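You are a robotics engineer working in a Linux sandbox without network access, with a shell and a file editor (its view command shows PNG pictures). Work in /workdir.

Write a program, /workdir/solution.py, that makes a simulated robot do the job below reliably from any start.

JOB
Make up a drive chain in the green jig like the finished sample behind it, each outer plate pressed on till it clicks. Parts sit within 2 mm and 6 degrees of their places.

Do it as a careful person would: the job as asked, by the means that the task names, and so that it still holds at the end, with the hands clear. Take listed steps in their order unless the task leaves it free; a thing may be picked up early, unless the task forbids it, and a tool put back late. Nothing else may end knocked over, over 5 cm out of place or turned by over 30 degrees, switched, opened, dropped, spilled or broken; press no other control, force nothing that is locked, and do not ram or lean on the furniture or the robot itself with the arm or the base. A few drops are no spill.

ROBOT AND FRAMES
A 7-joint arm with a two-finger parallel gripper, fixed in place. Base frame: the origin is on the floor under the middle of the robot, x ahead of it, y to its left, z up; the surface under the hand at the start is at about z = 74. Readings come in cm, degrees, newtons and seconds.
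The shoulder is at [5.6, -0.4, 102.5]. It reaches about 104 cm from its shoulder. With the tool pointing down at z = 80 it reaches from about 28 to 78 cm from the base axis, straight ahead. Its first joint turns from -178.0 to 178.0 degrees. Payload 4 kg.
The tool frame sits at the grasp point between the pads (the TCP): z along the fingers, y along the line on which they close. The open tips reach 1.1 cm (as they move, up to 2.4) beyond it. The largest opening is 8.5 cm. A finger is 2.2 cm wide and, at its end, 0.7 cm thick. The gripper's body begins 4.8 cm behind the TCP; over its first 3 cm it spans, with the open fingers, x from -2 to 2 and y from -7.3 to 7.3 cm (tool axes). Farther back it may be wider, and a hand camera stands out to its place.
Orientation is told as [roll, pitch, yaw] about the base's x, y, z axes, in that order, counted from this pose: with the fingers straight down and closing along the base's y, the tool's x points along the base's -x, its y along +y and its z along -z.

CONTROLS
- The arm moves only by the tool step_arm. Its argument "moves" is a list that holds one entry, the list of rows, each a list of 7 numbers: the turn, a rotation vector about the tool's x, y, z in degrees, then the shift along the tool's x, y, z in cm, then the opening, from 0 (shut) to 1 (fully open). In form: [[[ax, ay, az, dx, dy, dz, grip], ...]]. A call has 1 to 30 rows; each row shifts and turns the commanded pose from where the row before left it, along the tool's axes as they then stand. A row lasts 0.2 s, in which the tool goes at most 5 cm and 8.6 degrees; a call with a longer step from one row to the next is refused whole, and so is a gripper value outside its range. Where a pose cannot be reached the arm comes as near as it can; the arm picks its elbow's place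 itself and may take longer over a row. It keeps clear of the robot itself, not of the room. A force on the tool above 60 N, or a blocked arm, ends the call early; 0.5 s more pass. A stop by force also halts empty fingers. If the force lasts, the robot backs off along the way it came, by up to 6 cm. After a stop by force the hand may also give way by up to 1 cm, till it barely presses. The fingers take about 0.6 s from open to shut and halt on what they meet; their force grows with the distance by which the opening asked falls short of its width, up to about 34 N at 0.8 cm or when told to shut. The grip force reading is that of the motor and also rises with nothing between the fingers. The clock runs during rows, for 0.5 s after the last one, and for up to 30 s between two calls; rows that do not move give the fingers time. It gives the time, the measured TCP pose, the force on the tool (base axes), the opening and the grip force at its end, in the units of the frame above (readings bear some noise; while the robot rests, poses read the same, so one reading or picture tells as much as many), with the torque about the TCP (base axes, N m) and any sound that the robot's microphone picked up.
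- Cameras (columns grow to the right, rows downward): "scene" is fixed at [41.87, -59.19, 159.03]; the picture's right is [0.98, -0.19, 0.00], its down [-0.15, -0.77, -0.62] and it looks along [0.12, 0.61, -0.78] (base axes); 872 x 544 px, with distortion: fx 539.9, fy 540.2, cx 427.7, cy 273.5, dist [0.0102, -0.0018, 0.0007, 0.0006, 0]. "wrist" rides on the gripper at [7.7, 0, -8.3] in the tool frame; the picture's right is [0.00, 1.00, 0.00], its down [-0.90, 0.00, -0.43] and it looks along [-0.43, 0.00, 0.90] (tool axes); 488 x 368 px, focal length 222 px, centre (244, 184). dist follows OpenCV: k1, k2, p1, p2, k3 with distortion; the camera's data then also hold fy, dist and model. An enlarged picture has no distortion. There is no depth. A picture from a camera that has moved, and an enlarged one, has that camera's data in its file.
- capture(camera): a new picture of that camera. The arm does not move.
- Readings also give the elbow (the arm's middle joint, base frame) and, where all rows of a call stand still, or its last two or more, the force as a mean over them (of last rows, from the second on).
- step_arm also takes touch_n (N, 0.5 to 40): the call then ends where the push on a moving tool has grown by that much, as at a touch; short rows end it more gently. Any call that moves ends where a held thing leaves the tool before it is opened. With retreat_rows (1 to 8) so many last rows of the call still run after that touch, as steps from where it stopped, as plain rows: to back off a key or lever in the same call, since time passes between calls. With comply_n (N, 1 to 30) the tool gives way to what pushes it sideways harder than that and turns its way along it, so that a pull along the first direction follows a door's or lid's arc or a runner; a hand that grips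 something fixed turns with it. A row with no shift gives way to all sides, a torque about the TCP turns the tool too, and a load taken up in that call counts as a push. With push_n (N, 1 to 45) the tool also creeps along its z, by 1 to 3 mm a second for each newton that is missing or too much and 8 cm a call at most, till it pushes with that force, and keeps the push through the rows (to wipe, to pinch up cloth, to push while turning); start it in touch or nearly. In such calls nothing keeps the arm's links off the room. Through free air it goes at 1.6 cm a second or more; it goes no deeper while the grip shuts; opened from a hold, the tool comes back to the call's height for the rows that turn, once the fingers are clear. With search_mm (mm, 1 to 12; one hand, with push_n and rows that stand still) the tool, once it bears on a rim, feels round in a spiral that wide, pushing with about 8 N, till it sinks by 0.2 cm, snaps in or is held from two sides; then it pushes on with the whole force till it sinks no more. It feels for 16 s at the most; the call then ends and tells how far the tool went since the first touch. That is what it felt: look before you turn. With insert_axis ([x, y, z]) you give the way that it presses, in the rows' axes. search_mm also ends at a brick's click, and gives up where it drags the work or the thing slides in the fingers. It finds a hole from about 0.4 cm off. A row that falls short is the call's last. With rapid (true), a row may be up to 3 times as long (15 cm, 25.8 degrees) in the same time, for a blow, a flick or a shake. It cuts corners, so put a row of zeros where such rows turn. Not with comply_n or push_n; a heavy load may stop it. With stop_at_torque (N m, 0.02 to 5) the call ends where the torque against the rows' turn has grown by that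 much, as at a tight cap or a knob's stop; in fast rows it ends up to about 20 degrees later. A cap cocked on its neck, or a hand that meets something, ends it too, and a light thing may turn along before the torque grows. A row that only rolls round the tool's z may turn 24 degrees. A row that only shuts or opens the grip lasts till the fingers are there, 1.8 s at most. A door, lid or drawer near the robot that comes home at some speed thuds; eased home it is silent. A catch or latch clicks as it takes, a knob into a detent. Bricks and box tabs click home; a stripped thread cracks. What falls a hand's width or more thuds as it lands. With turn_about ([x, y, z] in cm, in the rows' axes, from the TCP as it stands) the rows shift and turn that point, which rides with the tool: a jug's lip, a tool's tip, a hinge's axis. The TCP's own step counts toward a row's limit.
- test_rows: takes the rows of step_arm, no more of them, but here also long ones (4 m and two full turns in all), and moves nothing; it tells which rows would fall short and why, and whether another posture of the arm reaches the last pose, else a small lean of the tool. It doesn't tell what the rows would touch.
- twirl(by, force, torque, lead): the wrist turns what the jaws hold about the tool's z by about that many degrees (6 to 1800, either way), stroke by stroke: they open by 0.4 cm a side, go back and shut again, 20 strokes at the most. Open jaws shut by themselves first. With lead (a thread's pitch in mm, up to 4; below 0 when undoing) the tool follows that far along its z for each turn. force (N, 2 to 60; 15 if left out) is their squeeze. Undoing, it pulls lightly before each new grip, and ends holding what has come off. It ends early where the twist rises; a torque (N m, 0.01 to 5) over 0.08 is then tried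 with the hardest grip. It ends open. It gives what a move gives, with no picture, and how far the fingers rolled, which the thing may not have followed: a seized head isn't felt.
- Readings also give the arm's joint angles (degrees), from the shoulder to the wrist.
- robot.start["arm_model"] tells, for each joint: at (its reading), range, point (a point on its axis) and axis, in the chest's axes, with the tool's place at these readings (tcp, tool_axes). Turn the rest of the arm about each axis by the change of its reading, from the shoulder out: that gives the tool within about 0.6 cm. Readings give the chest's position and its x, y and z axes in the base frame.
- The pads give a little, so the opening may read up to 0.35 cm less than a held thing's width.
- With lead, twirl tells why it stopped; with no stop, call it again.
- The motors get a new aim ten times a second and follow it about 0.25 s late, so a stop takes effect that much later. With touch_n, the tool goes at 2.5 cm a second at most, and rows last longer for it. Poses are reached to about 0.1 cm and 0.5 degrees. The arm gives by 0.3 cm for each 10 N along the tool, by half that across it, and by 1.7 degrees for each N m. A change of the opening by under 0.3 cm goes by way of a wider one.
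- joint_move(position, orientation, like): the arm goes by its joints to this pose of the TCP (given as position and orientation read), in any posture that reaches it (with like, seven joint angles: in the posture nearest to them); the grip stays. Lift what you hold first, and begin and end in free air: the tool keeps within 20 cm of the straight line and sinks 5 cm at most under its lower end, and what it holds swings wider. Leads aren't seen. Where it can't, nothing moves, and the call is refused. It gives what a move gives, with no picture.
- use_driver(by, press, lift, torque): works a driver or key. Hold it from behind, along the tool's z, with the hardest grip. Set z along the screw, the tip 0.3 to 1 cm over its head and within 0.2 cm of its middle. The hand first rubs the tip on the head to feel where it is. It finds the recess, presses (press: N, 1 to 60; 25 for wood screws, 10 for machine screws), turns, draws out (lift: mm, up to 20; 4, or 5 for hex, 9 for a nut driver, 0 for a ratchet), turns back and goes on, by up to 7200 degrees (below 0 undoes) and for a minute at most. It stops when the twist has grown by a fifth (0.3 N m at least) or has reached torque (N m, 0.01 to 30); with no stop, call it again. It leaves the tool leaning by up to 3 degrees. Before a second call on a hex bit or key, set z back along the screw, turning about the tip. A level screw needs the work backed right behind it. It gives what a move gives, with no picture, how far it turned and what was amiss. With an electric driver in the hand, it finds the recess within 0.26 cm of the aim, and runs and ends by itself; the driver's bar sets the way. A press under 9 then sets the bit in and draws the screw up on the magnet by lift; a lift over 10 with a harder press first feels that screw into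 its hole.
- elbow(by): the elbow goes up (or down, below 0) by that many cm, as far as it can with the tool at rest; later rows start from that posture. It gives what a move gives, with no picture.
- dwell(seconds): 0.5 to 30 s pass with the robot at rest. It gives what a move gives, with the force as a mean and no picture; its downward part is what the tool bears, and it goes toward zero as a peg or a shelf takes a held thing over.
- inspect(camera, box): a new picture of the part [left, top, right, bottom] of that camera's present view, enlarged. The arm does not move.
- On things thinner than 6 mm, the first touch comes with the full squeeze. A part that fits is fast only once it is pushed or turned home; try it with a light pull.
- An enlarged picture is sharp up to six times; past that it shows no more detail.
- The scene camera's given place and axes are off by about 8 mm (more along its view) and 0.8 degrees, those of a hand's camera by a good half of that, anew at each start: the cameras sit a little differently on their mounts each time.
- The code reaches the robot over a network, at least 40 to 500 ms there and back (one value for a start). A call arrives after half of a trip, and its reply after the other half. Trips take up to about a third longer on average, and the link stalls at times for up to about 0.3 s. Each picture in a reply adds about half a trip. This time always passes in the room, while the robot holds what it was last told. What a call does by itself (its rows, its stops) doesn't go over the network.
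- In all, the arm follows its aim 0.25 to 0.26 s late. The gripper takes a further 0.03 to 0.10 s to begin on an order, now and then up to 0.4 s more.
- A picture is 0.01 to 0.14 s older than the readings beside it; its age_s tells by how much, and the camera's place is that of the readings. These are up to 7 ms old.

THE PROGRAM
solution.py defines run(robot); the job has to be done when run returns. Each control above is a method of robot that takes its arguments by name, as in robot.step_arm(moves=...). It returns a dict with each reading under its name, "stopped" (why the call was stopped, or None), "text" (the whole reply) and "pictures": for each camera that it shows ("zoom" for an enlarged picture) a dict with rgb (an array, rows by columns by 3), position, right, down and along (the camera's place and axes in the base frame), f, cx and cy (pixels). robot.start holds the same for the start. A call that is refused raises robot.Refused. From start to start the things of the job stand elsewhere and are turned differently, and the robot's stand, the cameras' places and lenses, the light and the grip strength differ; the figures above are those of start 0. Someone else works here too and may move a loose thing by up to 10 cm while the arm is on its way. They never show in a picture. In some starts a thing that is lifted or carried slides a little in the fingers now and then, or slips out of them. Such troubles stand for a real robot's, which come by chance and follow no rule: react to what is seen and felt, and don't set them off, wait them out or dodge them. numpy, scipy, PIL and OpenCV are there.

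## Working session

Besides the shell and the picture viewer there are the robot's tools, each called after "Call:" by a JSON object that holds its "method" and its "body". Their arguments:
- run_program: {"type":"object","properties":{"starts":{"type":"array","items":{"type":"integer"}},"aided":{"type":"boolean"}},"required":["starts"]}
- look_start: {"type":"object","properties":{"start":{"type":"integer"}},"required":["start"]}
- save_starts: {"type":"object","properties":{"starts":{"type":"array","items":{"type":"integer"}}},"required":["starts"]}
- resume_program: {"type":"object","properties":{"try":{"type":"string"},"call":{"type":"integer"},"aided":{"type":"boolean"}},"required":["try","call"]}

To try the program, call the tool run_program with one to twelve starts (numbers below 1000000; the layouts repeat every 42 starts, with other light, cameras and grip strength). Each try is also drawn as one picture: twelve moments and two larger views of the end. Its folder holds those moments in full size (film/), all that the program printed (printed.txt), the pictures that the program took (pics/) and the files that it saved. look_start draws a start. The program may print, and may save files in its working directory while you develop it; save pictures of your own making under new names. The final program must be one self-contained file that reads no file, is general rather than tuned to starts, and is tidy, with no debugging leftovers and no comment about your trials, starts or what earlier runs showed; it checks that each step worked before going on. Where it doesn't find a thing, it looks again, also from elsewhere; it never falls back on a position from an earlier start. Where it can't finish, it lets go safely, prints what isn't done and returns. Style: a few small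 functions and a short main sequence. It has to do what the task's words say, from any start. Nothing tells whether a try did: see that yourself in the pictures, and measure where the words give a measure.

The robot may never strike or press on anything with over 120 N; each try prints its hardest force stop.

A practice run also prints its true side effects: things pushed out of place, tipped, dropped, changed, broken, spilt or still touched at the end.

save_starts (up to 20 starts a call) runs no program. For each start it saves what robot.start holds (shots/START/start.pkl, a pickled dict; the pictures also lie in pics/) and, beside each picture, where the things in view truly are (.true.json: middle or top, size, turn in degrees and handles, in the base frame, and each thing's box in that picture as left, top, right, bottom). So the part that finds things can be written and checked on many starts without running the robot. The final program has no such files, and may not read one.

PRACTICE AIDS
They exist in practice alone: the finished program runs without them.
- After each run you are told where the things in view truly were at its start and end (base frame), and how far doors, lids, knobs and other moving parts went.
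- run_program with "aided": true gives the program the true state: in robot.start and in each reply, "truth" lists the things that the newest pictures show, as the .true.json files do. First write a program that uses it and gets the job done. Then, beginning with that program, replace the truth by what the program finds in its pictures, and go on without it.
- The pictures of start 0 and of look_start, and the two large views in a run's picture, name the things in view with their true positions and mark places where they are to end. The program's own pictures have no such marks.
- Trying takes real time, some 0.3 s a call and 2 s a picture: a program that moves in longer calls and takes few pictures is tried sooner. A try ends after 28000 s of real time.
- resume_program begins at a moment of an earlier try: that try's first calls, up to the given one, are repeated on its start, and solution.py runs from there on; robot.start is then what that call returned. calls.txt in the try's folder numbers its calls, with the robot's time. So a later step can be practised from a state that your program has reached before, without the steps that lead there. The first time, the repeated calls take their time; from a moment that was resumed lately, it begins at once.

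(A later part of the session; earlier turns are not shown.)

Call:
{"method": "run_program", "body": {"starts": [40,41,1031,1032,1033,1035,1036,1038,1039,1041,1043,1046]}}

```text
start 40: the program ran to its end; ended at 676 s after 531 calls; force stops 0; side effects: none; picture: runs/023_start40/film.png
truly, at the start (base frame, cm): pin link middle [78.4, 20.9, 75.1], turned -87.0 degrees; pin link middle [87.5, 24.0, 75.1], turned -16.0 degrees; pin link middle [70.5, 34.0, 75.1], turned -63.0 degrees; pin link middle [76.0, -1.9, 75.1], turned 140.0 degrees; pin link middle [76.9, 14.9, 75.1], turned -153.0 degrees; roller link middle [53.2, -12.7, 74.7], turned 148.0 degrees; roller link middle [52.2, -4.0, 74.7], turned 57.0 degrees; roller link middle [76.9, -32.1, 74.7], turned -89.0 degrees; roller link middle [73.8, -9.8, 74.7], turned -41.0 degrees; roller link middle [72.9, -21.3, 74.7], turned 114.0 degrees; roller link middle [59.3, -23.8, 74.7], turned -143.0 degrees; outer plate middle [59.2, 9.5, 75.3], turned -82.0 degrees; outer plate middle [60.2, 3.0, 75.3], turned -82.0 degrees; outer plate middle [61.1, -3.5, 75.3], turned -82.0 degrees; outer plate middle [62.1, -10.1, 75.3], turned -82.0 degrees; outer plate middle [63.1, -16.6, 75.3], turned -82.0 degrees
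truly, at the end (base frame, cm): pin link middle [69.0, 7.0, 77.5], turned -90.0 degrees; pin link middle [69.0, 3.2, 77.5], turned -91.0 degrees; pin link middle [69.0, -0.6, 77.5], turned -90.0 degrees; pin link middle [69.0, 10.8, 77.5], turned -90.0 degrees; pin link middle [69.0, 14.6, 77.5], turned -90.0 degrees; roller link middle [69.0, 8.9, 77.4], turned 90.0 degrees; roller link middle [69.0, 16.5, 77.3], turned 90.0 degrees; roller link middle [69.0, -2.5, 77.4], turned -90.0 degrees; roller link middle [69.0, 12.7, 77.4], turned 90.0 degrees; roller link middle [69.0, 5.1, 77.4], turned 90.0 degrees; roller link middle [69.0, 1.3, 77.4], turned -90.0 degrees; outer plate middle [69.0, 14.6, 78.2], turned 90.0 degrees; outer plate middle [69.0, 10.8, 78.2], turned -90.0 degrees; outer plate middle [69.0, 7.0, 78.2], turned -90.0 degrees; outer plate middle [69.0, 3.2, 78.2], turned -91.0 degrees; outer plate middle [69.0, -0.6, 78.2], turned -90.0 degrees
The chain is made up.

start 41: the program ran to its end; ended at 667 s after 422 calls; force stops 0; side effects: none; picture: runs/023_start41/film.png
truly, at the start (base frame, cm): pin link middle [42.1, 33.8, 75.1], turned 125.0 degrees; pin link middle [73.0, 18.3, 75.1], turned 91.0 degrees; pin link middle [47.4, 44.6, 75.1], turned -108.0 degrees; pin link middle [44.6, 51.5, 75.1], turned 11.0 degrees; pin link middle [58.9, 47.5, 75.1], turned -1.0 degrees; roller link middle [71.3, -17.3, 74.7], turned 104.0 degrees; roller link middle [71.5, 13.4, 74.7], turned 22.0 degrees; roller link middle [60.9, -1.4, 74.7], turned 115.0 degrees; roller link middle [78.2, 0.4, 74.7], turned 29.0 degrees; roller link middle [59.3, -23.5, 74.7], turned -162.0 degrees; roller link middle [49.9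, 13.2, 74.7], turned 116.0 degrees; outer plate middle [56.7, 38.6, 75.3], turned -92.0 degrees; outer plate middle [56.4, 32.0, 75.3], turned -92.0 degrees; outer plate middle [56.1, 25.4, 75.3], turned -92.0 degrees; outer plate middle [55.9, 18.8, 75.3], turned -92.0 degrees; outer plate middle [55.6, 12.2, 75.3], turned -92.0 degrees
truly, at the end (base frame, cm): pin link middle [64.0, 20.8, 77.5], turned 91.0 degrees; pin link middle [64.0, 24.6, 77.5], turned 90.0 degrees; pin link middle [64.0, 13.2, 77.5], turned -90.0 degrees; pin link middle [64.0, 9.4, 77.5], turned 89.0 degrees; pin link middle [64.0, 17.0, 77.5], turned 90.0 degrees; roller link middle [64.0, 11.2, 77.4], turned 90.0 degrees; roller link middle [64.0, 26.5, 77.4], turned 89.0 degrees; roller link middle [64.0, 18.9, 77.4], turned 90.0 degrees; roller link middle [64.0, 15.1, 77.4], turned 90.0 degrees; roller link middle [64.0, 7.4, 77.4], turned -90.0 degrees; roller link middle [64.0, 22.7, 77.4], turned 90.0 degrees; outer plate middle [64.0, 9.4, 78.2], turned -90.0 degrees; outer plate middle [64.0, 13.2, 78.2], turned -90.0 degrees; outer plate middle [64.0, 24.6, 78.2], turned -90.0 degrees; outer plate middle [64.0, 20.8, 78.2], turned -89.0 degrees; outer plate middle [64.0, 17.0, 78.2], turned -90.0 degrees
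The chain is made up.

start 1031: the program ran to its end; ended at 580 s after 442 calls; force stops 0; side effects: none; picture: runs/023_start1031/film.png
truly, at the start (base frame, cm): pin link middle [52.0, 19.6, 75.1], turned -73.0 degrees; pin link middle [47.3, -6.9, 75.1], turned -108.0 degrees; pin link middle [72.4, 27.9, 75.1], turned -157.0 degrees; pin link middle [68.8, 20.3, 75.1], turned 34.0 degrees; pin link middle [41.3, 13.2, 75.1], turned 71.0 degrees; roller link middle [72.0, 2.9, 74.7], turned -100.0 degrees; roller link middle [44.6, -13.0, 74.7], turned 1.0 degrees; roller link middle [51.2, -28.8, 74.7], turned -94.0 degrees; roller link middle [60.7, -30.1, 74.7], turned -85.0 degrees; roller link middle [70.2, -24.5, 74.7], turned 98.0 degrees; roller link middle [71.3, -37.1, 74.7], turned -160.0 degrees; outer plate middle [55.8, 12.1, 75.3], turned -96.0 degrees; outer plate middle [55.1, 5.6, 75.3], turned -96.0 degrees; outer plate middle [54.4, -1.0, 75.3], turned -96.0 degrees; outer plate middle [53.8, -7.6, 75.3], turned -96.0 degrees; outer plate middle [53.1, -14.1, 75.3], turned -96.0 degrees
truly, at the end (base frame, cm): pin link middle [64.0, -3.0, 77.5], turned -90.0 degrees; pin link middle [64.0, 0.8, 77.5], turned -90.0 degrees; pin link middle [64.0, -10.6, 77.5], turned 90.0 degrees; pin link middle [64.0, -6.8, 77.5], turned -90.0 degrees; roller link middle [64.0, 6.5, 77.3], turned -89.0 degrees; roller link middle [64.0, 2.7, 77.4], turned -90.0 degrees; roller link middle [64.0, -8.7, 77.4], turned -90.0 degrees; roller link middle [64.0, -4.9, 77.4], turned -90.0 degrees; roller link middle [64.0, -1.1, 77.4], turned 91.0 degrees; roller link middle [64.0, -12.5, 77.4], turned 89.0 degrees; outer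 plate middle [64.0, -10.6, 78.2], turned -90.0 degrees; outer plate middle [64.0, 4.6, 78.2], turned -90.0 degrees; outer plate middle [64.0, 0.8, 78.2], turned -90.0 degrees; outer plate middle [64.0, -3.0, 78.2], turned -90.0 degrees; outer plate middle [64.0, -6.8, 78.2], turned -90.0 degrees; plate rail middle [54.5, -1.0, 74.6], turned -96.0 degrees
Trying again: the fingers shut beside the pin link
The chain is made up.

start 1032: the program ran to its end; ended at 617 s after 454 calls; force stops 0; side effects: none; picture: runs/023_start1032/film.png
truly, at the start (base frame, cm): pin link middle [65.6, 28.8, 75.1], turned -26.0 degrees; pin link middle [81.3, 36.1, 75.1], turned 178.0 degrees; pin link middle [76.1, 26.1, 75.1], turned -164.0 degrees; pin link middle [52.0, 25.9, 75.1], turned -86.0 degrees; pin link middle [56.9, 36.6, 75.1], turned 107.0 degrees; roller link middle [66.4, -17.2, 74.7], turned -83.0 degrees; roller link middle [78.0, -0.3, 74.7], turned -53.0 degrees; roller link middle [66.3, -9.3, 74.7], turned 153.0 degrees; roller link middle [49.7, 7.9, 74.7], turned -22.0 degrees; roller link middle [57.1, -10.8, 74.7], turned -7.0 degrees; roller link middle [53.0, -1.1, 74.7], turned 2.0 degrees; outer plate middle [59.3, 24.6, 75.3], turned -90.0 degrees; outer plate middle [59.3, 18.0, 75.3], turned -90.0 degrees; outer plate middle [59.3, 11.4, 75.3], turned -90.0 degrees; outer plate middle [59.3, 4.8, 75.3], turned -90.0 degrees; outer plate middle [59.3, -1.8, 75.3], turned -90.0 degrees
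truly, at the end (base frame, cm): pin link middle [69.0, 15.8, 77.5], turned 90.0 degrees; pin link middle [69.0, 8.2, 77.5], turned 90.0 degrees; pin link middle [69.0, 19.7, 77.5], turned -90.0 degrees; pin link middle [69.0, 12.0, 77.5], turned -90.0 degrees; pin link middle [69.0, 4.4, 77.5], turned 90.0 degrees; roller link middle [69.0, 2.5, 77.4], turned -91.0 degrees; roller link middle [69.0, 21.6, 77.4], turned 91.0 degrees; roller link middle [69.0, 10.1, 77.4], turned -89.0 degrees; roller link middle [69.0, 17.8, 77.4], turned 89.0 degrees; roller link middle [69.0, 6.3, 77.4], turned 90.0 degrees; roller link middle [69.0, 13.9, 77.4], turned 90.0 degrees; outer plate middle [69.0, 4.4, 78.2], turned -90.0 degrees; outer plate middle [69.0, 19.7, 78.2], turned -90.0 degrees; outer plate middle [69.0, 15.8, 78.2], turned -90.0 degrees; outer plate middle [69.0, 12.0, 78.2], turned -90.0 degrees; outer plate middle [69.0, 8.2, 78.2], turned -90.0 degrees
The chain is made up.

start 1033: the program ran to its end; ended at 573 s after 431 calls; force stops 0; side effects: none; picture: runs/023_start1033/film.png
truly, at the start (base frame, cm): pin link middle [61.4, 40.4, 75.1], turned -108.0 degrees; pin link middle [74.9, 32.9, 75.1], turned -143.0 degrees; pin link middle [54.0, 38.4, 75.1], turned -174.0 degrees; pin link middle [58.7, 27.4, 75.1], turned 166.0 degrees; pin link middle [69.6, -1.2, 75.1], turned -173.0 degrees; roller link middle [44.5, -3.2, 74.7], turned 175.0 degrees; roller link middle [71.7, 16.1, 74.7], turned 136.0 degrees; roller link middle [51.2, -4.3, 74.7], turned 157.0 degrees; roller link middle [59.2, -10.7, 74.7], turned -104.0 degrees; roller link middle [64.2, -22.5, 74.7], turned -146.0 degrees; roller link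 middle [77.4, -11.6, 74.7], turned 50.0 degrees; outer plate middle [52.0, 31.1, 75.3], turned -90.0 degrees; outer plate middle [52.0, 24.5, 75.3], turned -90.0 degrees; outer plate middle [52.1, 17.9, 75.3], turned -90.0 degrees; outer plate middle [52.1, 11.3, 75.3], turned -90.0 degrees; outer plate middle [52.2, 4.7, 75.3], turned -90.0 degrees
truly, at the end (base frame, cm): pin link middle [64.0, 4.4, 77.5], turned -90.0 degrees; pin link middle [64.0, 12.0, 77.5], turned -90.0 degrees; pin link middle [64.0, 8.2, 77.5], turned 90.0 degrees; pin link middle [64.0, 15.8, 77.5], turned -90.0 degrees; roller link middle [64.0, 10.1, 77.4], turned 90.0 degrees; roller link middle [64.0, 21.5, 77.3], turned -90.0 degrees; roller link middle [64.0, 17.7, 77.4], turned 89.0 degrees; roller link middle [64.0, 13.9, 77.4], turned -90.0 degrees; roller link middle [64.0, 2.5, 77.4], turned 90.0 degrees; roller link middle [64.0, 6.3, 77.4], turned 90.0 degrees; outer plate middle [64.0, 4.4, 78.2], turned -90.0 degrees; outer plate middle [64.0, 8.2, 78.2], turned -89.0 degrees; outer plate middle [64.0, 19.6, 78.2], turned -90.0 degrees; outer plate middle [64.0, 15.8, 78.2], turned -89.0 degrees; outer plate middle [64.0, 12.0, 78.2], turned -90.0 degrees; plate rail middle [52.1, 17.9, 74.6], turned -90.0 degrees
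The chain is made up.

start 1035: the program ran to its end; ended at 551 s after 455 calls; force stops 0; side effects: none; picture: runs/023_start1035/film.png
truly, at the start (base frame, cm): pin link middle [74.9, 36.9, 75.1], turned 108.0 degrees; pin link middle [59.0, 15.4, 75.1], turned 74.0 degrees; pin link middle [71.5, 1.8, 75.1], turned 26.0 degrees; pin link middle [47.3, 3.1, 75.1], turned 117.0 degrees; pin link middle [56.3, 30.0, 75.1], turned -158.0 degrees; roller link middle [43.3, -32.1, 74.7], turned 24.0 degrees; roller link middle [51.8, -29.2, 74.7], turned -21.0 degrees; roller link middle [49.6, 16.7, 74.7], turned 69.0 degrees; roller link middle [72.7, -11.7, 74.7], turned -60.0 degrees; roller link middle [75.1, -20.5, 74.7], turned -25.0 degrees; roller link middle [70.1, -29.8, 74.7], turned -163.0 degrees; outer plate middle [55.9, 5.1, 75.3], turned -86.0 degrees; outer plate middle [56.4, -1.5, 75.3], turned -86.0 degrees; outer plate middle [56.8, -8.1, 75.3], turned -86.0 degrees; outer plate middle [57.3, -14.7, 75.3], turned -86.0 degrees; outer plate middle [57.7, -21.3, 75.3], turned -86.0 degrees
truly, at the end (base frame, cm): pin link middle [64.0, -10.6, 77.5], turned -90.0 degrees; pin link middle [64.0, -3.0, 77.5], turned 90.0 degrees; pin link middle [64.0, -6.8, 77.5], turned 90.0 degrees; roller link middle [64.0, -12.5, 77.4], turned -90.0 degrees; roller link middle [64.0, -8.7, 77.4], turned -91.0 degrees; roller link middle [64.0, 6.6, 77.4], turned 90.0 degrees; roller link middle [64.0, 2.7, 77.4], turned -89.0 degrees; roller link middle [64.0, -1.1, 77.4], turned -90.0 degrees; roller link middle [64.0, -4.9, 77.4], turned 90.0 degrees; outer plate middle [64.0, 4.7, 78.2], turned -90.0 degrees; outer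 plate middle [64.0, 0.8, 78.2], turned -90.0 degrees; outer plate middle [64.0, -3.0, 78.2], turned -90.0 degrees; outer plate middle [64.0, -6.8, 78.2], turned -90.0 degrees; outer plate middle [64.0, -10.6, 78.2], turned -90.0 degrees; plate rail middle [56.9, -8.1, 74.6], turned -86.0 degrees
The chain is made up.

start 1036: the program ran to its end; ended at 603 s after 430 calls; force stops 0; side effects: none; picture: runs/023_start1036/film.png
truly, at the start (base frame, cm): pin link middle [52.4, 35.2, 75.1], turned 37.0 degrees; pin link middle [76.9, 28.4, 75.1], turned 21.0 degrees; pin link middle [69.1, 9.9, 75.1], turned 63.0 degrees; pin link middle [64.3, 17.6, 75.1], turned 14.0 degrees; pin link middle [65.3, 29.5, 75.1], turned -53.0 degrees; roller link middle [50.1, -26.0, 74.7], turned 4.0 degrees; roller link middle [45.8, 3.5, 74.7], turned -111.0 degrees; roller link middle [54.6, -34.8, 74.7], turned -169.0 degrees; roller link middle [61.4, -16.4, 74.7], turned 97.0 degrees; roller link middle [71.2, -29.9, 74.7], turned -38.0 degrees; roller link middle [74.0, -15.2, 74.7], turned -46.0 degrees; outer plate middle [54.7, 18.0, 75.3], turned -90.0 degrees; outer plate middle [54.8, 11.4, 75.3], turned -90.0 degrees; outer plate middle [54.8, 4.8, 75.3], turned -90.0 degrees; outer plate middle [54.9, -1.8, 75.3], turned -90.0 degrees; outer plate middle [54.9, -8.4, 75.3], turned -90.0 degrees
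truly, at the end (base frame, cm): pin link middle [64.0, -5.7, 77.5], turned -90.0 degrees; pin link middle [64.0, -1.8, 77.5], turned -90.0 degrees; pin link middle [64.0, 5.8, 77.5], turned -90.0 degrees; pin link middle [64.0, 2.0, 77.5], turned -90.0 degrees; roller link middle [64.0, 0.1, 77.4], turned -92.0 degrees; roller link middle [64.0, 11.5, 77.4], turned -91.0 degrees; roller link middle [64.0, -7.6, 77.4], turned 90.0 degrees; roller link middle [64.0, 7.7, 77.4], turned 90.0 degrees; roller link middle [64.0, -3.7, 77.4], turned -90.0 degrees; roller link middle [64.0, 3.9, 77.4], turned -90.0 degrees; outer plate middle [64.0, -5.7, 78.2], turned -90.0 degrees; outer plate middle [64.0, 9.6, 78.2], turned -90.0 degrees; outer plate middle [64.0, 5.8, 78.2], turned -90.0 degrees; outer plate middle [64.0, 2.0, 78.2], turned -90.0 degrees; outer plate middle [64.0, -1.8, 78.2], turned -90.0 degrees; plate rail middle [54.8, 4.8, 74.6], turned -89.0 degrees
The chain is made up.

start 1038: the program ran to its end; ended at 665 s after 494 calls; force stops 0; side effects: none; picture: runs/023_start1038/film.png
truly, at the start (base frame, cm): pin link middle [71.5, 22.0, 75.1], turned 13.0 degrees; pin link middle [44.7, 16.6, 75.1], turned 38.0 degrees; pin link middle [68.6, 26.9, 75.1], turned 23.0 degrees; pin link middle [75.1, 32.9, 75.1], turned -86.0 degrees; pin link middle [69.7, 13.4, 75.1], turned -163.0 degrees; roller link middle [38.1, -15.8, 74.7], turned 157.0 degrees; roller link middle [39.9, -23.0, 74.7], turned 95.0 degrees; roller link middle [50.7, -18.2, 74.7], turned 120.0 degrees; roller link middle [71.9, -1.5, 74.7], turned 70.0 degrees; roller link middle [69.0, -20.4, 74.7], turned -6.0 degrees; roller link middle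 [60.1, -23.0, 74.7], turned -56.0 degrees; outer plate middle [51.8, 29.0, 75.3], turned -80.0 degrees; outer plate middle [52.9, 22.5, 75.3], turned -80.0 degrees; outer plate middle [54.1, 16.0, 75.3], turned -80.0 degrees; outer plate middle [55.2, 9.5, 75.3], turned -80.0 degrees; outer plate middle [56.4, 3.0, 75.3], turned -80.0 degrees
truly, at the end (base frame, cm): pin link middle [64.0, 10.8, 77.5], turned 90.0 degrees; pin link middle [64.0, 3.2, 77.5], turned -90.0 degrees; pin link middle [64.0, 7.0, 77.5], turned 90.0 degrees; pin link middle [64.0, -0.6, 77.5], turned -89.0 degrees; pin link middle [64.0, 14.6, 77.5], turned -90.0 degrees; roller link middle [64.0, 1.3, 77.4], turned 90.0 degrees; roller link middle [64.0, -2.5, 77.4], turned 90.0 degrees; roller link middle [64.0, 8.9, 77.4], turned 90.0 degrees; roller link middle [64.0, 16.6, 77.3], turned 90.0 degrees; roller link middle [64.0, 12.7, 77.4], turned 90.0 degrees; roller link middle [64.0, 5.1, 77.4], turned -89.0 degrees; outer plate middle [64.0, -0.6, 78.2], turned -89.0 degrees; outer plate middle [64.0, 3.2, 78.2], turned -90.0 degrees; outer plate middle [64.0, 14.6, 78.2], turned -90.0 degrees; outer plate middle [64.0, 10.8, 78.2], turned -90.0 degrees; outer plate middle [64.0, 7.0, 78.2], turned -90.0 degrees
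Trying again: the fingers shut beside the roller link
The chain is made up.

start 1039: the program ran to its end; ended at 697 s after 507 calls; force stops 0; side effects: none; picture: runs/023_start1039/film.png
truly, at the start (base frame, cm): pin link middle [48.5, -38.1, 75.1], turned 136.0 degrees; pin link middle [31.9, -31.2, 75.1], turned -69.0 degrees; pin link middle [61.4, -54.7, 75.1], turned -134.0 degrees; pin link middle [63.8, -36.2, 75.1], turned -33.0 degrees; pin link middle [42.4, -37.0, 75.1], turned 39.0 degrees; roller link middle [38.5, -60.7, 74.7], turned 96.0 degrees; roller link middle [5.2, -77.4, 74.7], turned 163.0 degrees; roller link middle [30.3, -39.4, 74.7], turned -125.0 degrees; roller link middle [15.6, -47.3, 74.7], turned 165.0 degrees; roller link middle [2.6, -64.2, 74.7], turned 90.0 degrees; roller link middle [10.2, -82.7, 74.7], turned 119.0 degrees; outer plate middle [37.0, -42.6, 75.3], turned -132.0 degrees; outer plate middle [32.6, -47.5, 75.3], turned -132.0 degrees; outer plate middle [28.1, -52.4, 75.3], turned -132.0 degrees; outer plate middle [23.7, -57.3, 75.3], turned -132.0 degrees; outer plate middle [19.3, -62.2, 75.3], turned -132.0 degrees
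truly, at the end (base frame, cm): pin link middle [38.8, -51.7, 77.5], turned 45.0 degrees; pin link middle [36.1, -54.4, 77.5], turned -135.0 degrees; pin link middle [33.4, -57.1, 77.5], turned 44.0 degrees; pin link middle [30.7, -59.8, 77.5], turned -135.0 degrees; pin link middle [41.5, -49.0, 77.5], turned 46.0 degrees; roller link middle [42.8, -47.7, 77.4], turned 44.0 degrees; roller link middle [29.3, -61.2, 77.4], turned 45.0 degrees; roller link middle [40.1, -50.4, 77.4], turned -135.0 degrees; roller link middle [37.4, -53.1, 77.4], turned 46.0 degrees; roller link middle [34.7, -55.8, 77.4], turned 45.0 degrees; roller link middle [32.0, -58.5, 77.4], turned 45.0 degrees; outer plate middle [41.5, -49.0, 78.2], turned -134.0 degrees; outer plate middle [38.8, -51.7, 78.2], turned -135.0 degrees; outer plate middle [36.1, -54.4, 78.2], turned -135.0 degrees; outer plate middle [33.4, -57.1, 78.2], turned -136.0 degrees; outer plate middle [30.7, -59.8, 78.2], turned -135.0 degrees
The chain is made up.

start 1041: the program ran to its end; ended at 1128 s after 624 calls; force stops 0; side effects: none; picture: runs/023_start1041/film.png
truly, at the start (base frame, cm): pin link middle [36.7, 43.9, 75.1], turned 169.0 degrees; pin link middle [46.6, 28.7, 75.1], turned 107.0 degrees; pin link middle [56.8, 54.7, 75.1], turned 128.0 degrees; pin link middle [43.7, 58.5, 75.1], turned -123.0 degrees; pin link middle [40.6, 34.8, 75.1], turned -39.0 degrees; roller link middle [50.3, 5.8, 74.7], turned -83.0 degrees; roller link middle [85.1, 16.4, 74.7], turned 12.0 degrees; roller link middle [73.2, 24.3, 74.7], turned -68.0 degrees; roller link middle [49.9, -4.1, 74.7], turned 74.0 degrees; roller link middle [43.4, 19.3, 74.7], turned 146.0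 degrees; roller link middle [67.7, 9.6, 74.7], turned 114.0 degrees; outer plate middle [58.5, 39.8, 75.3], turned -99.0 degrees; outer plate middle [57.5, 33.2, 75.3], turned -99.0 degrees; outer plate middle [56.5, 26.7, 75.3], turned -99.0 degrees; outer plate middle [55.5, 20.2, 75.3], turned -99.0 degrees; outer plate middle [54.4, 13.7, 75.3], turned -99.0 degrees
truly, at the end (base frame, cm): pin link middle [64.0, 23.2, 77.5], turned -90.0 degrees; pin link middle [64.0, 34.7, 77.5], turned 89.0 degrees; pin link middle [64.0, 27.0, 77.5], turned 90.0 degrees; pin link middle [64.0, 19.4, 77.5], turned -90.0 degrees; pin link middle [64.0, 30.8, 77.5], turned 90.0 degrees; roller link middle [64.0, 25.1, 77.4], turned -90.0 degrees; roller link middle [84.7, 18.2, 74.7], turned 27.0 degrees; roller link middle [64.0, 36.6, 77.4], turned -90.0 degrees; roller link middle [64.0, 21.3, 77.4], turned 90.0 degrees; roller link middle [64.0, 28.9, 77.4], turned -91.0 degrees; roller link middle [64.0, 32.7, 77.4], turned -90.0 degrees; outer plate middle [58.5, 39.8, 75.3], turned -99.0 degrees; outer plate middle [57.5, 33.2, 75.3], turned -99.0 degrees; outer plate middle [56.5, 26.7, 75.3], turned -99.0 degrees; outer plate middle [55.5, 20.2, 75.3], turned -99.0 degrees; outer plate middle [54.4, 13.7, 75.3], turned -99.0 degrees
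Trying again: the fingers shut beside the pin link
Trying again: the fingers shut beside the roller link
Stopped: no roller link was found that the hand can get at. Not fitted: {'roller link': 1, 'outer plate': 5}

start 1043: the program ran to its end; ended at 671 s after 451 calls; force stops 0; side effects: none; picture: runs/023_start1043/film.png
truly, at the start (base frame, cm): pin link middle [76.5, 37.6, 75.1], turned -166.0 degrees; pin link middle [47.7, 22.9, 75.1], turned 144.0 degrees; pin link middle [35.1, 34.3, 75.1], turned -56.0 degrees; pin link middle [42.2, 29.2, 75.1], turned 76.0 degrees; pin link middle [49.4, 33.0, 75.1], turned 19.0 degrees; roller link middle [67.8, -24.4, 74.7], turned -22.0 degrees; roller link middle [58.1, -9.4, 74.7], turned 117.0 degrees; roller link middle [71.3, -4.7, 74.7], turned -60.0 degrees; roller link middle [43.3, 12.7, 74.7], turned 9.0 degrees; roller link middle [59.0, 11.3, 74.7], turned 102.0 degrees; roller link middle [48.3, 3.7, 74.7], turned -53.0 degrees; outer plate middle [54.5, 25.2, 75.3], turned -90.0 degrees; outer plate middle [54.5, 18.6, 75.3], turned -90.0 degrees; outer plate middle [54.5, 12.0, 75.3], turned -90.0 degrees; outer plate middle [54.5, 5.4, 75.3], turned -90.0 degrees; outer plate middle [54.5, -1.2, 75.3], turned -90.0 degrees
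truly, at the end (base frame, cm): pin link middle [64.0, 8.2, 77.5], turned -90.0 degrees; pin link middle [64.0, 19.7, 77.5], turned -90.0 degrees; pin link middle [64.0, 4.4, 77.5], turned -90.0 degrees; pin link middle [64.0, 12.0, 77.5], turned 90.0 degrees; pin link middle [64.0, 15.8, 77.5], turned 90.0 degrees; roller link middle [64.0, 2.5, 77.4], turned 90.0 degrees; roller link middle [64.0, 10.1, 77.4], turned 90.0 degrees; roller link middle [64.0, 13.9, 77.4], turned 90.0 degrees; roller link middle [64.0, 6.3, 77.4], turned 90.0 degrees; roller link middle [64.0, 21.6, 77.4], turned 90.0 degrees; roller link middle [64.0, 17.7, 77.4], turned 89.0 degrees; outer plate middle [64.0, 4.4, 78.2], turned -90.0 degrees; outer plate middle [64.0, 19.7, 78.2], turned -90.0 degrees; outer plate middle [64.0, 15.8, 78.2], turned -90.0 degrees; outer plate middle [64.0, 12.0, 78.2], turned -90.0 degrees; outer plate middle [64.0, 8.2, 78.2], turned -90.0 degrees
The chain is made up.

start 1046: the program ran to its end; ended at 1000 s after 589 calls; force stops 0; side effects: none; picture: runs/023_start1046/film.png
truly, at the start (base frame, cm): pin link middle [77.0, 23.5, 75.1], turned -148.0 degrees; pin link middle [72.8, 30.5, 75.1], turned 59.0 degrees; pin link middle [78.9, 29.3, 75.1], turned -63.0 degrees; pin link middle [75.3, 12.0, 75.1], turned -62.0 degrees; pin link middle [69.9, 40.9, 75.1], turned 144.0 degrees; roller link middle [52.5, 9.9, 74.7], turned 174.0 degrees; roller link middle [75.3, 6.4, 74.7], turned 136.0 degrees; roller link middle [44.2, 0.7, 74.7], turned -64.0 degrees; roller link middle [42.9, -10.2, 74.7], turned -76.0 degrees; roller link middle [68.0, -4.2, 74.7], turned 60.0 degrees; roller link middle [73.2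, -14.8, 74.7], turned -33.0 degrees; outer plate middle [62.6, 14.0, 75.3], turned -94.0 degrees; outer plate middle [62.1, 7.5, 75.3], turned -94.0 degrees; outer plate middle [61.6, 0.9, 75.3], turned -94.0 degrees; outer plate middle [61.0, -5.7, 75.3], turned -94.0 degrees; outer plate middle [60.5, -12.3, 75.3], turned -94.0 degrees
truly, at the end (base frame, cm): pin link middle [69.0, 19.6, 77.5], turned -90.0 degrees; pin link middle [69.0, 12.0, 77.5], turned 90.0 degrees; pin link middle [69.0, 8.2, 77.5], turned -90.0 degrees; pin link middle [69.0, 15.8, 77.5], turned 90.0 degrees; pin link middle [69.0, 4.4, 77.5], turned 90.0 degrees; roller link middle [69.0, 17.7, 77.4], turned -91.0 degrees; roller link middle [69.0, 21.5, 77.4], turned -90.0 degrees; roller link middle [69.0, 6.3, 77.4], turned -91.0 degrees; roller link middle [69.0, 2.5, 77.4], turned -89.0 degrees; roller link middle [69.0, 13.9, 77.4], turned 90.0 degrees; roller link middle [69.0, 10.1, 77.4], turned 90.0 degrees; outer plate middle [69.0, 19.6, 78.2], turned -90.0 degrees; outer plate middle [69.0, 15.8, 78.2], turned -89.0 degrees; outer plate middle [69.0, 12.0, 78.2], turned -89.0 degrees; outer plate middle [69.0, 8.2, 78.2], turned -90.0 degrees; outer plate middle [69.0, 4.4, 78.2], turned -90.0 degrees
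Trying again: a part slipped out of the fingers
Trying again: a part slipped out of the fingers
Trying again: a part slipped out of the fingers
The chain is made up.
```

```bash
cd /workdir; ls; md5sum solution.py; wc -l solution.py src/*; ls runs | tail -30; ls runs/023_start1041 runs/023_start1041/pics | head -80; cat runs/023_start1041/printed.txt
```

```text
a.txt
b.txt
ba.py
build.sh
cam.py
cases.pkl
depth.py
dev.py
e1.py
e2.py
e3.py
e4.py
e5.py
e6.py
exp_drop.py
exp_flat.py
exp_plate.py
exp_slip.py
g1.py
g2.py
h1.py
harness.py
hl.sh
jigs.pkl
last.sh
lib0.py
m.png
m0.npy
m1.npy
mont.py
odd.py
pics
runs
sh.sh
shots
solution.py
src
src_drag
src_v1
src_v2
src_v3
src_v4
src_v5
start0
t1.py
t10.py
t11.py
t12.py
t13.py
t14.py
t15.py
t16.py
t17.py
t18.py
t19.py
t2.py
t20.py
t21.py
t22.py
t23.py
t24.py
t25.py
t3.py
t4.py
t5.py
t6.py
t7.py
t8.py
t9.py
t_h.py
t_jig.py
t_s.py
v
13d12ee2af641dd7382a212f7aeba2ea  solution.py
  974 solution.py
  101 src/a_base.py
   74 src/b_view.py
  153 src/c_match.py
  110 src/d_arm.py
   57 src/e_jig.py
  145 src/f_survey.py
  134 src/g_plan.py
  200 src/h_work.py
 1948 total
019_start136
019_start137
019_start138
019_start140
019_start141
019_start142
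019_start146
020_start33
020_start47
020_start8
021_start1
021_start33
021_start59
021_start8
022_start1
022_start33
022_start59
022_start8
023_start1031
023_start1032
023_start1033
023_start1035
023_start1036
023_start1038
023_start1039
023_start1041
023_start1043
023_start1046
023_start40
023_start41
runs/023_start1041:
calls.txt
film
film.png
pics
printed.txt
solution.py

runs/023_start1041/pics:
000_scene.json
000_scene.png
000_wrist.json
000_wrist.png
005_wrist.json
005_wrist.png
008_zoom.json
008_zoom.png
009_zoom.json
009_zoom.png
013_zoom.json
013_zoom.png
018_zoom.json
018_zoom.png
019_zoom.json
019_zoom.png
022_zoom.json
022_zoom.png
028_zoom.json
028_zoom.png
029_zoom.json
029_zoom.png
032_zoom.json
032_zoom.png
037_zoom.json
037_zoom.png
038_zoom.json
038_zoom.png
042_zoom.json
042_zoom.png
048_wrist.json
048_wrist.png
049_zoom.json
049_zoom.png
050_zoom.json
050_zoom.png
051_zoom.json
051_zoom.png
053_zoom.json
053_zoom.png
054_zoom.json
054_zoom.png
055_zoom.json
055_zoom.png
057_zoom.json
057_zoom.png
058_zoom.json
058_zoom.png
059_zoom.json
059_zoom.png
065_wrist.json
065_wrist.png
066_zoom.json
066_zoom.png
067_zoom.json
067_zoom.png
068_zoom.json
068_zoom.png
069_zoom.json
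069_zoom.png
071_zoom.json
071_zoom.png
072_zoom.json
072_zoom.png
073_zoom.json
073_zoom.png
075_zoom.json
075_zoom.png
080_wrist.json
080_wrist.png
081_zoom.json
Trying again: the fingers shut beside the pin link
Trying again: the fingers shut beside the roller link
Stopped: no roller link was found that the hand can get at. Not fitted: {'roller link': 1, 'outer plate': 5}
```

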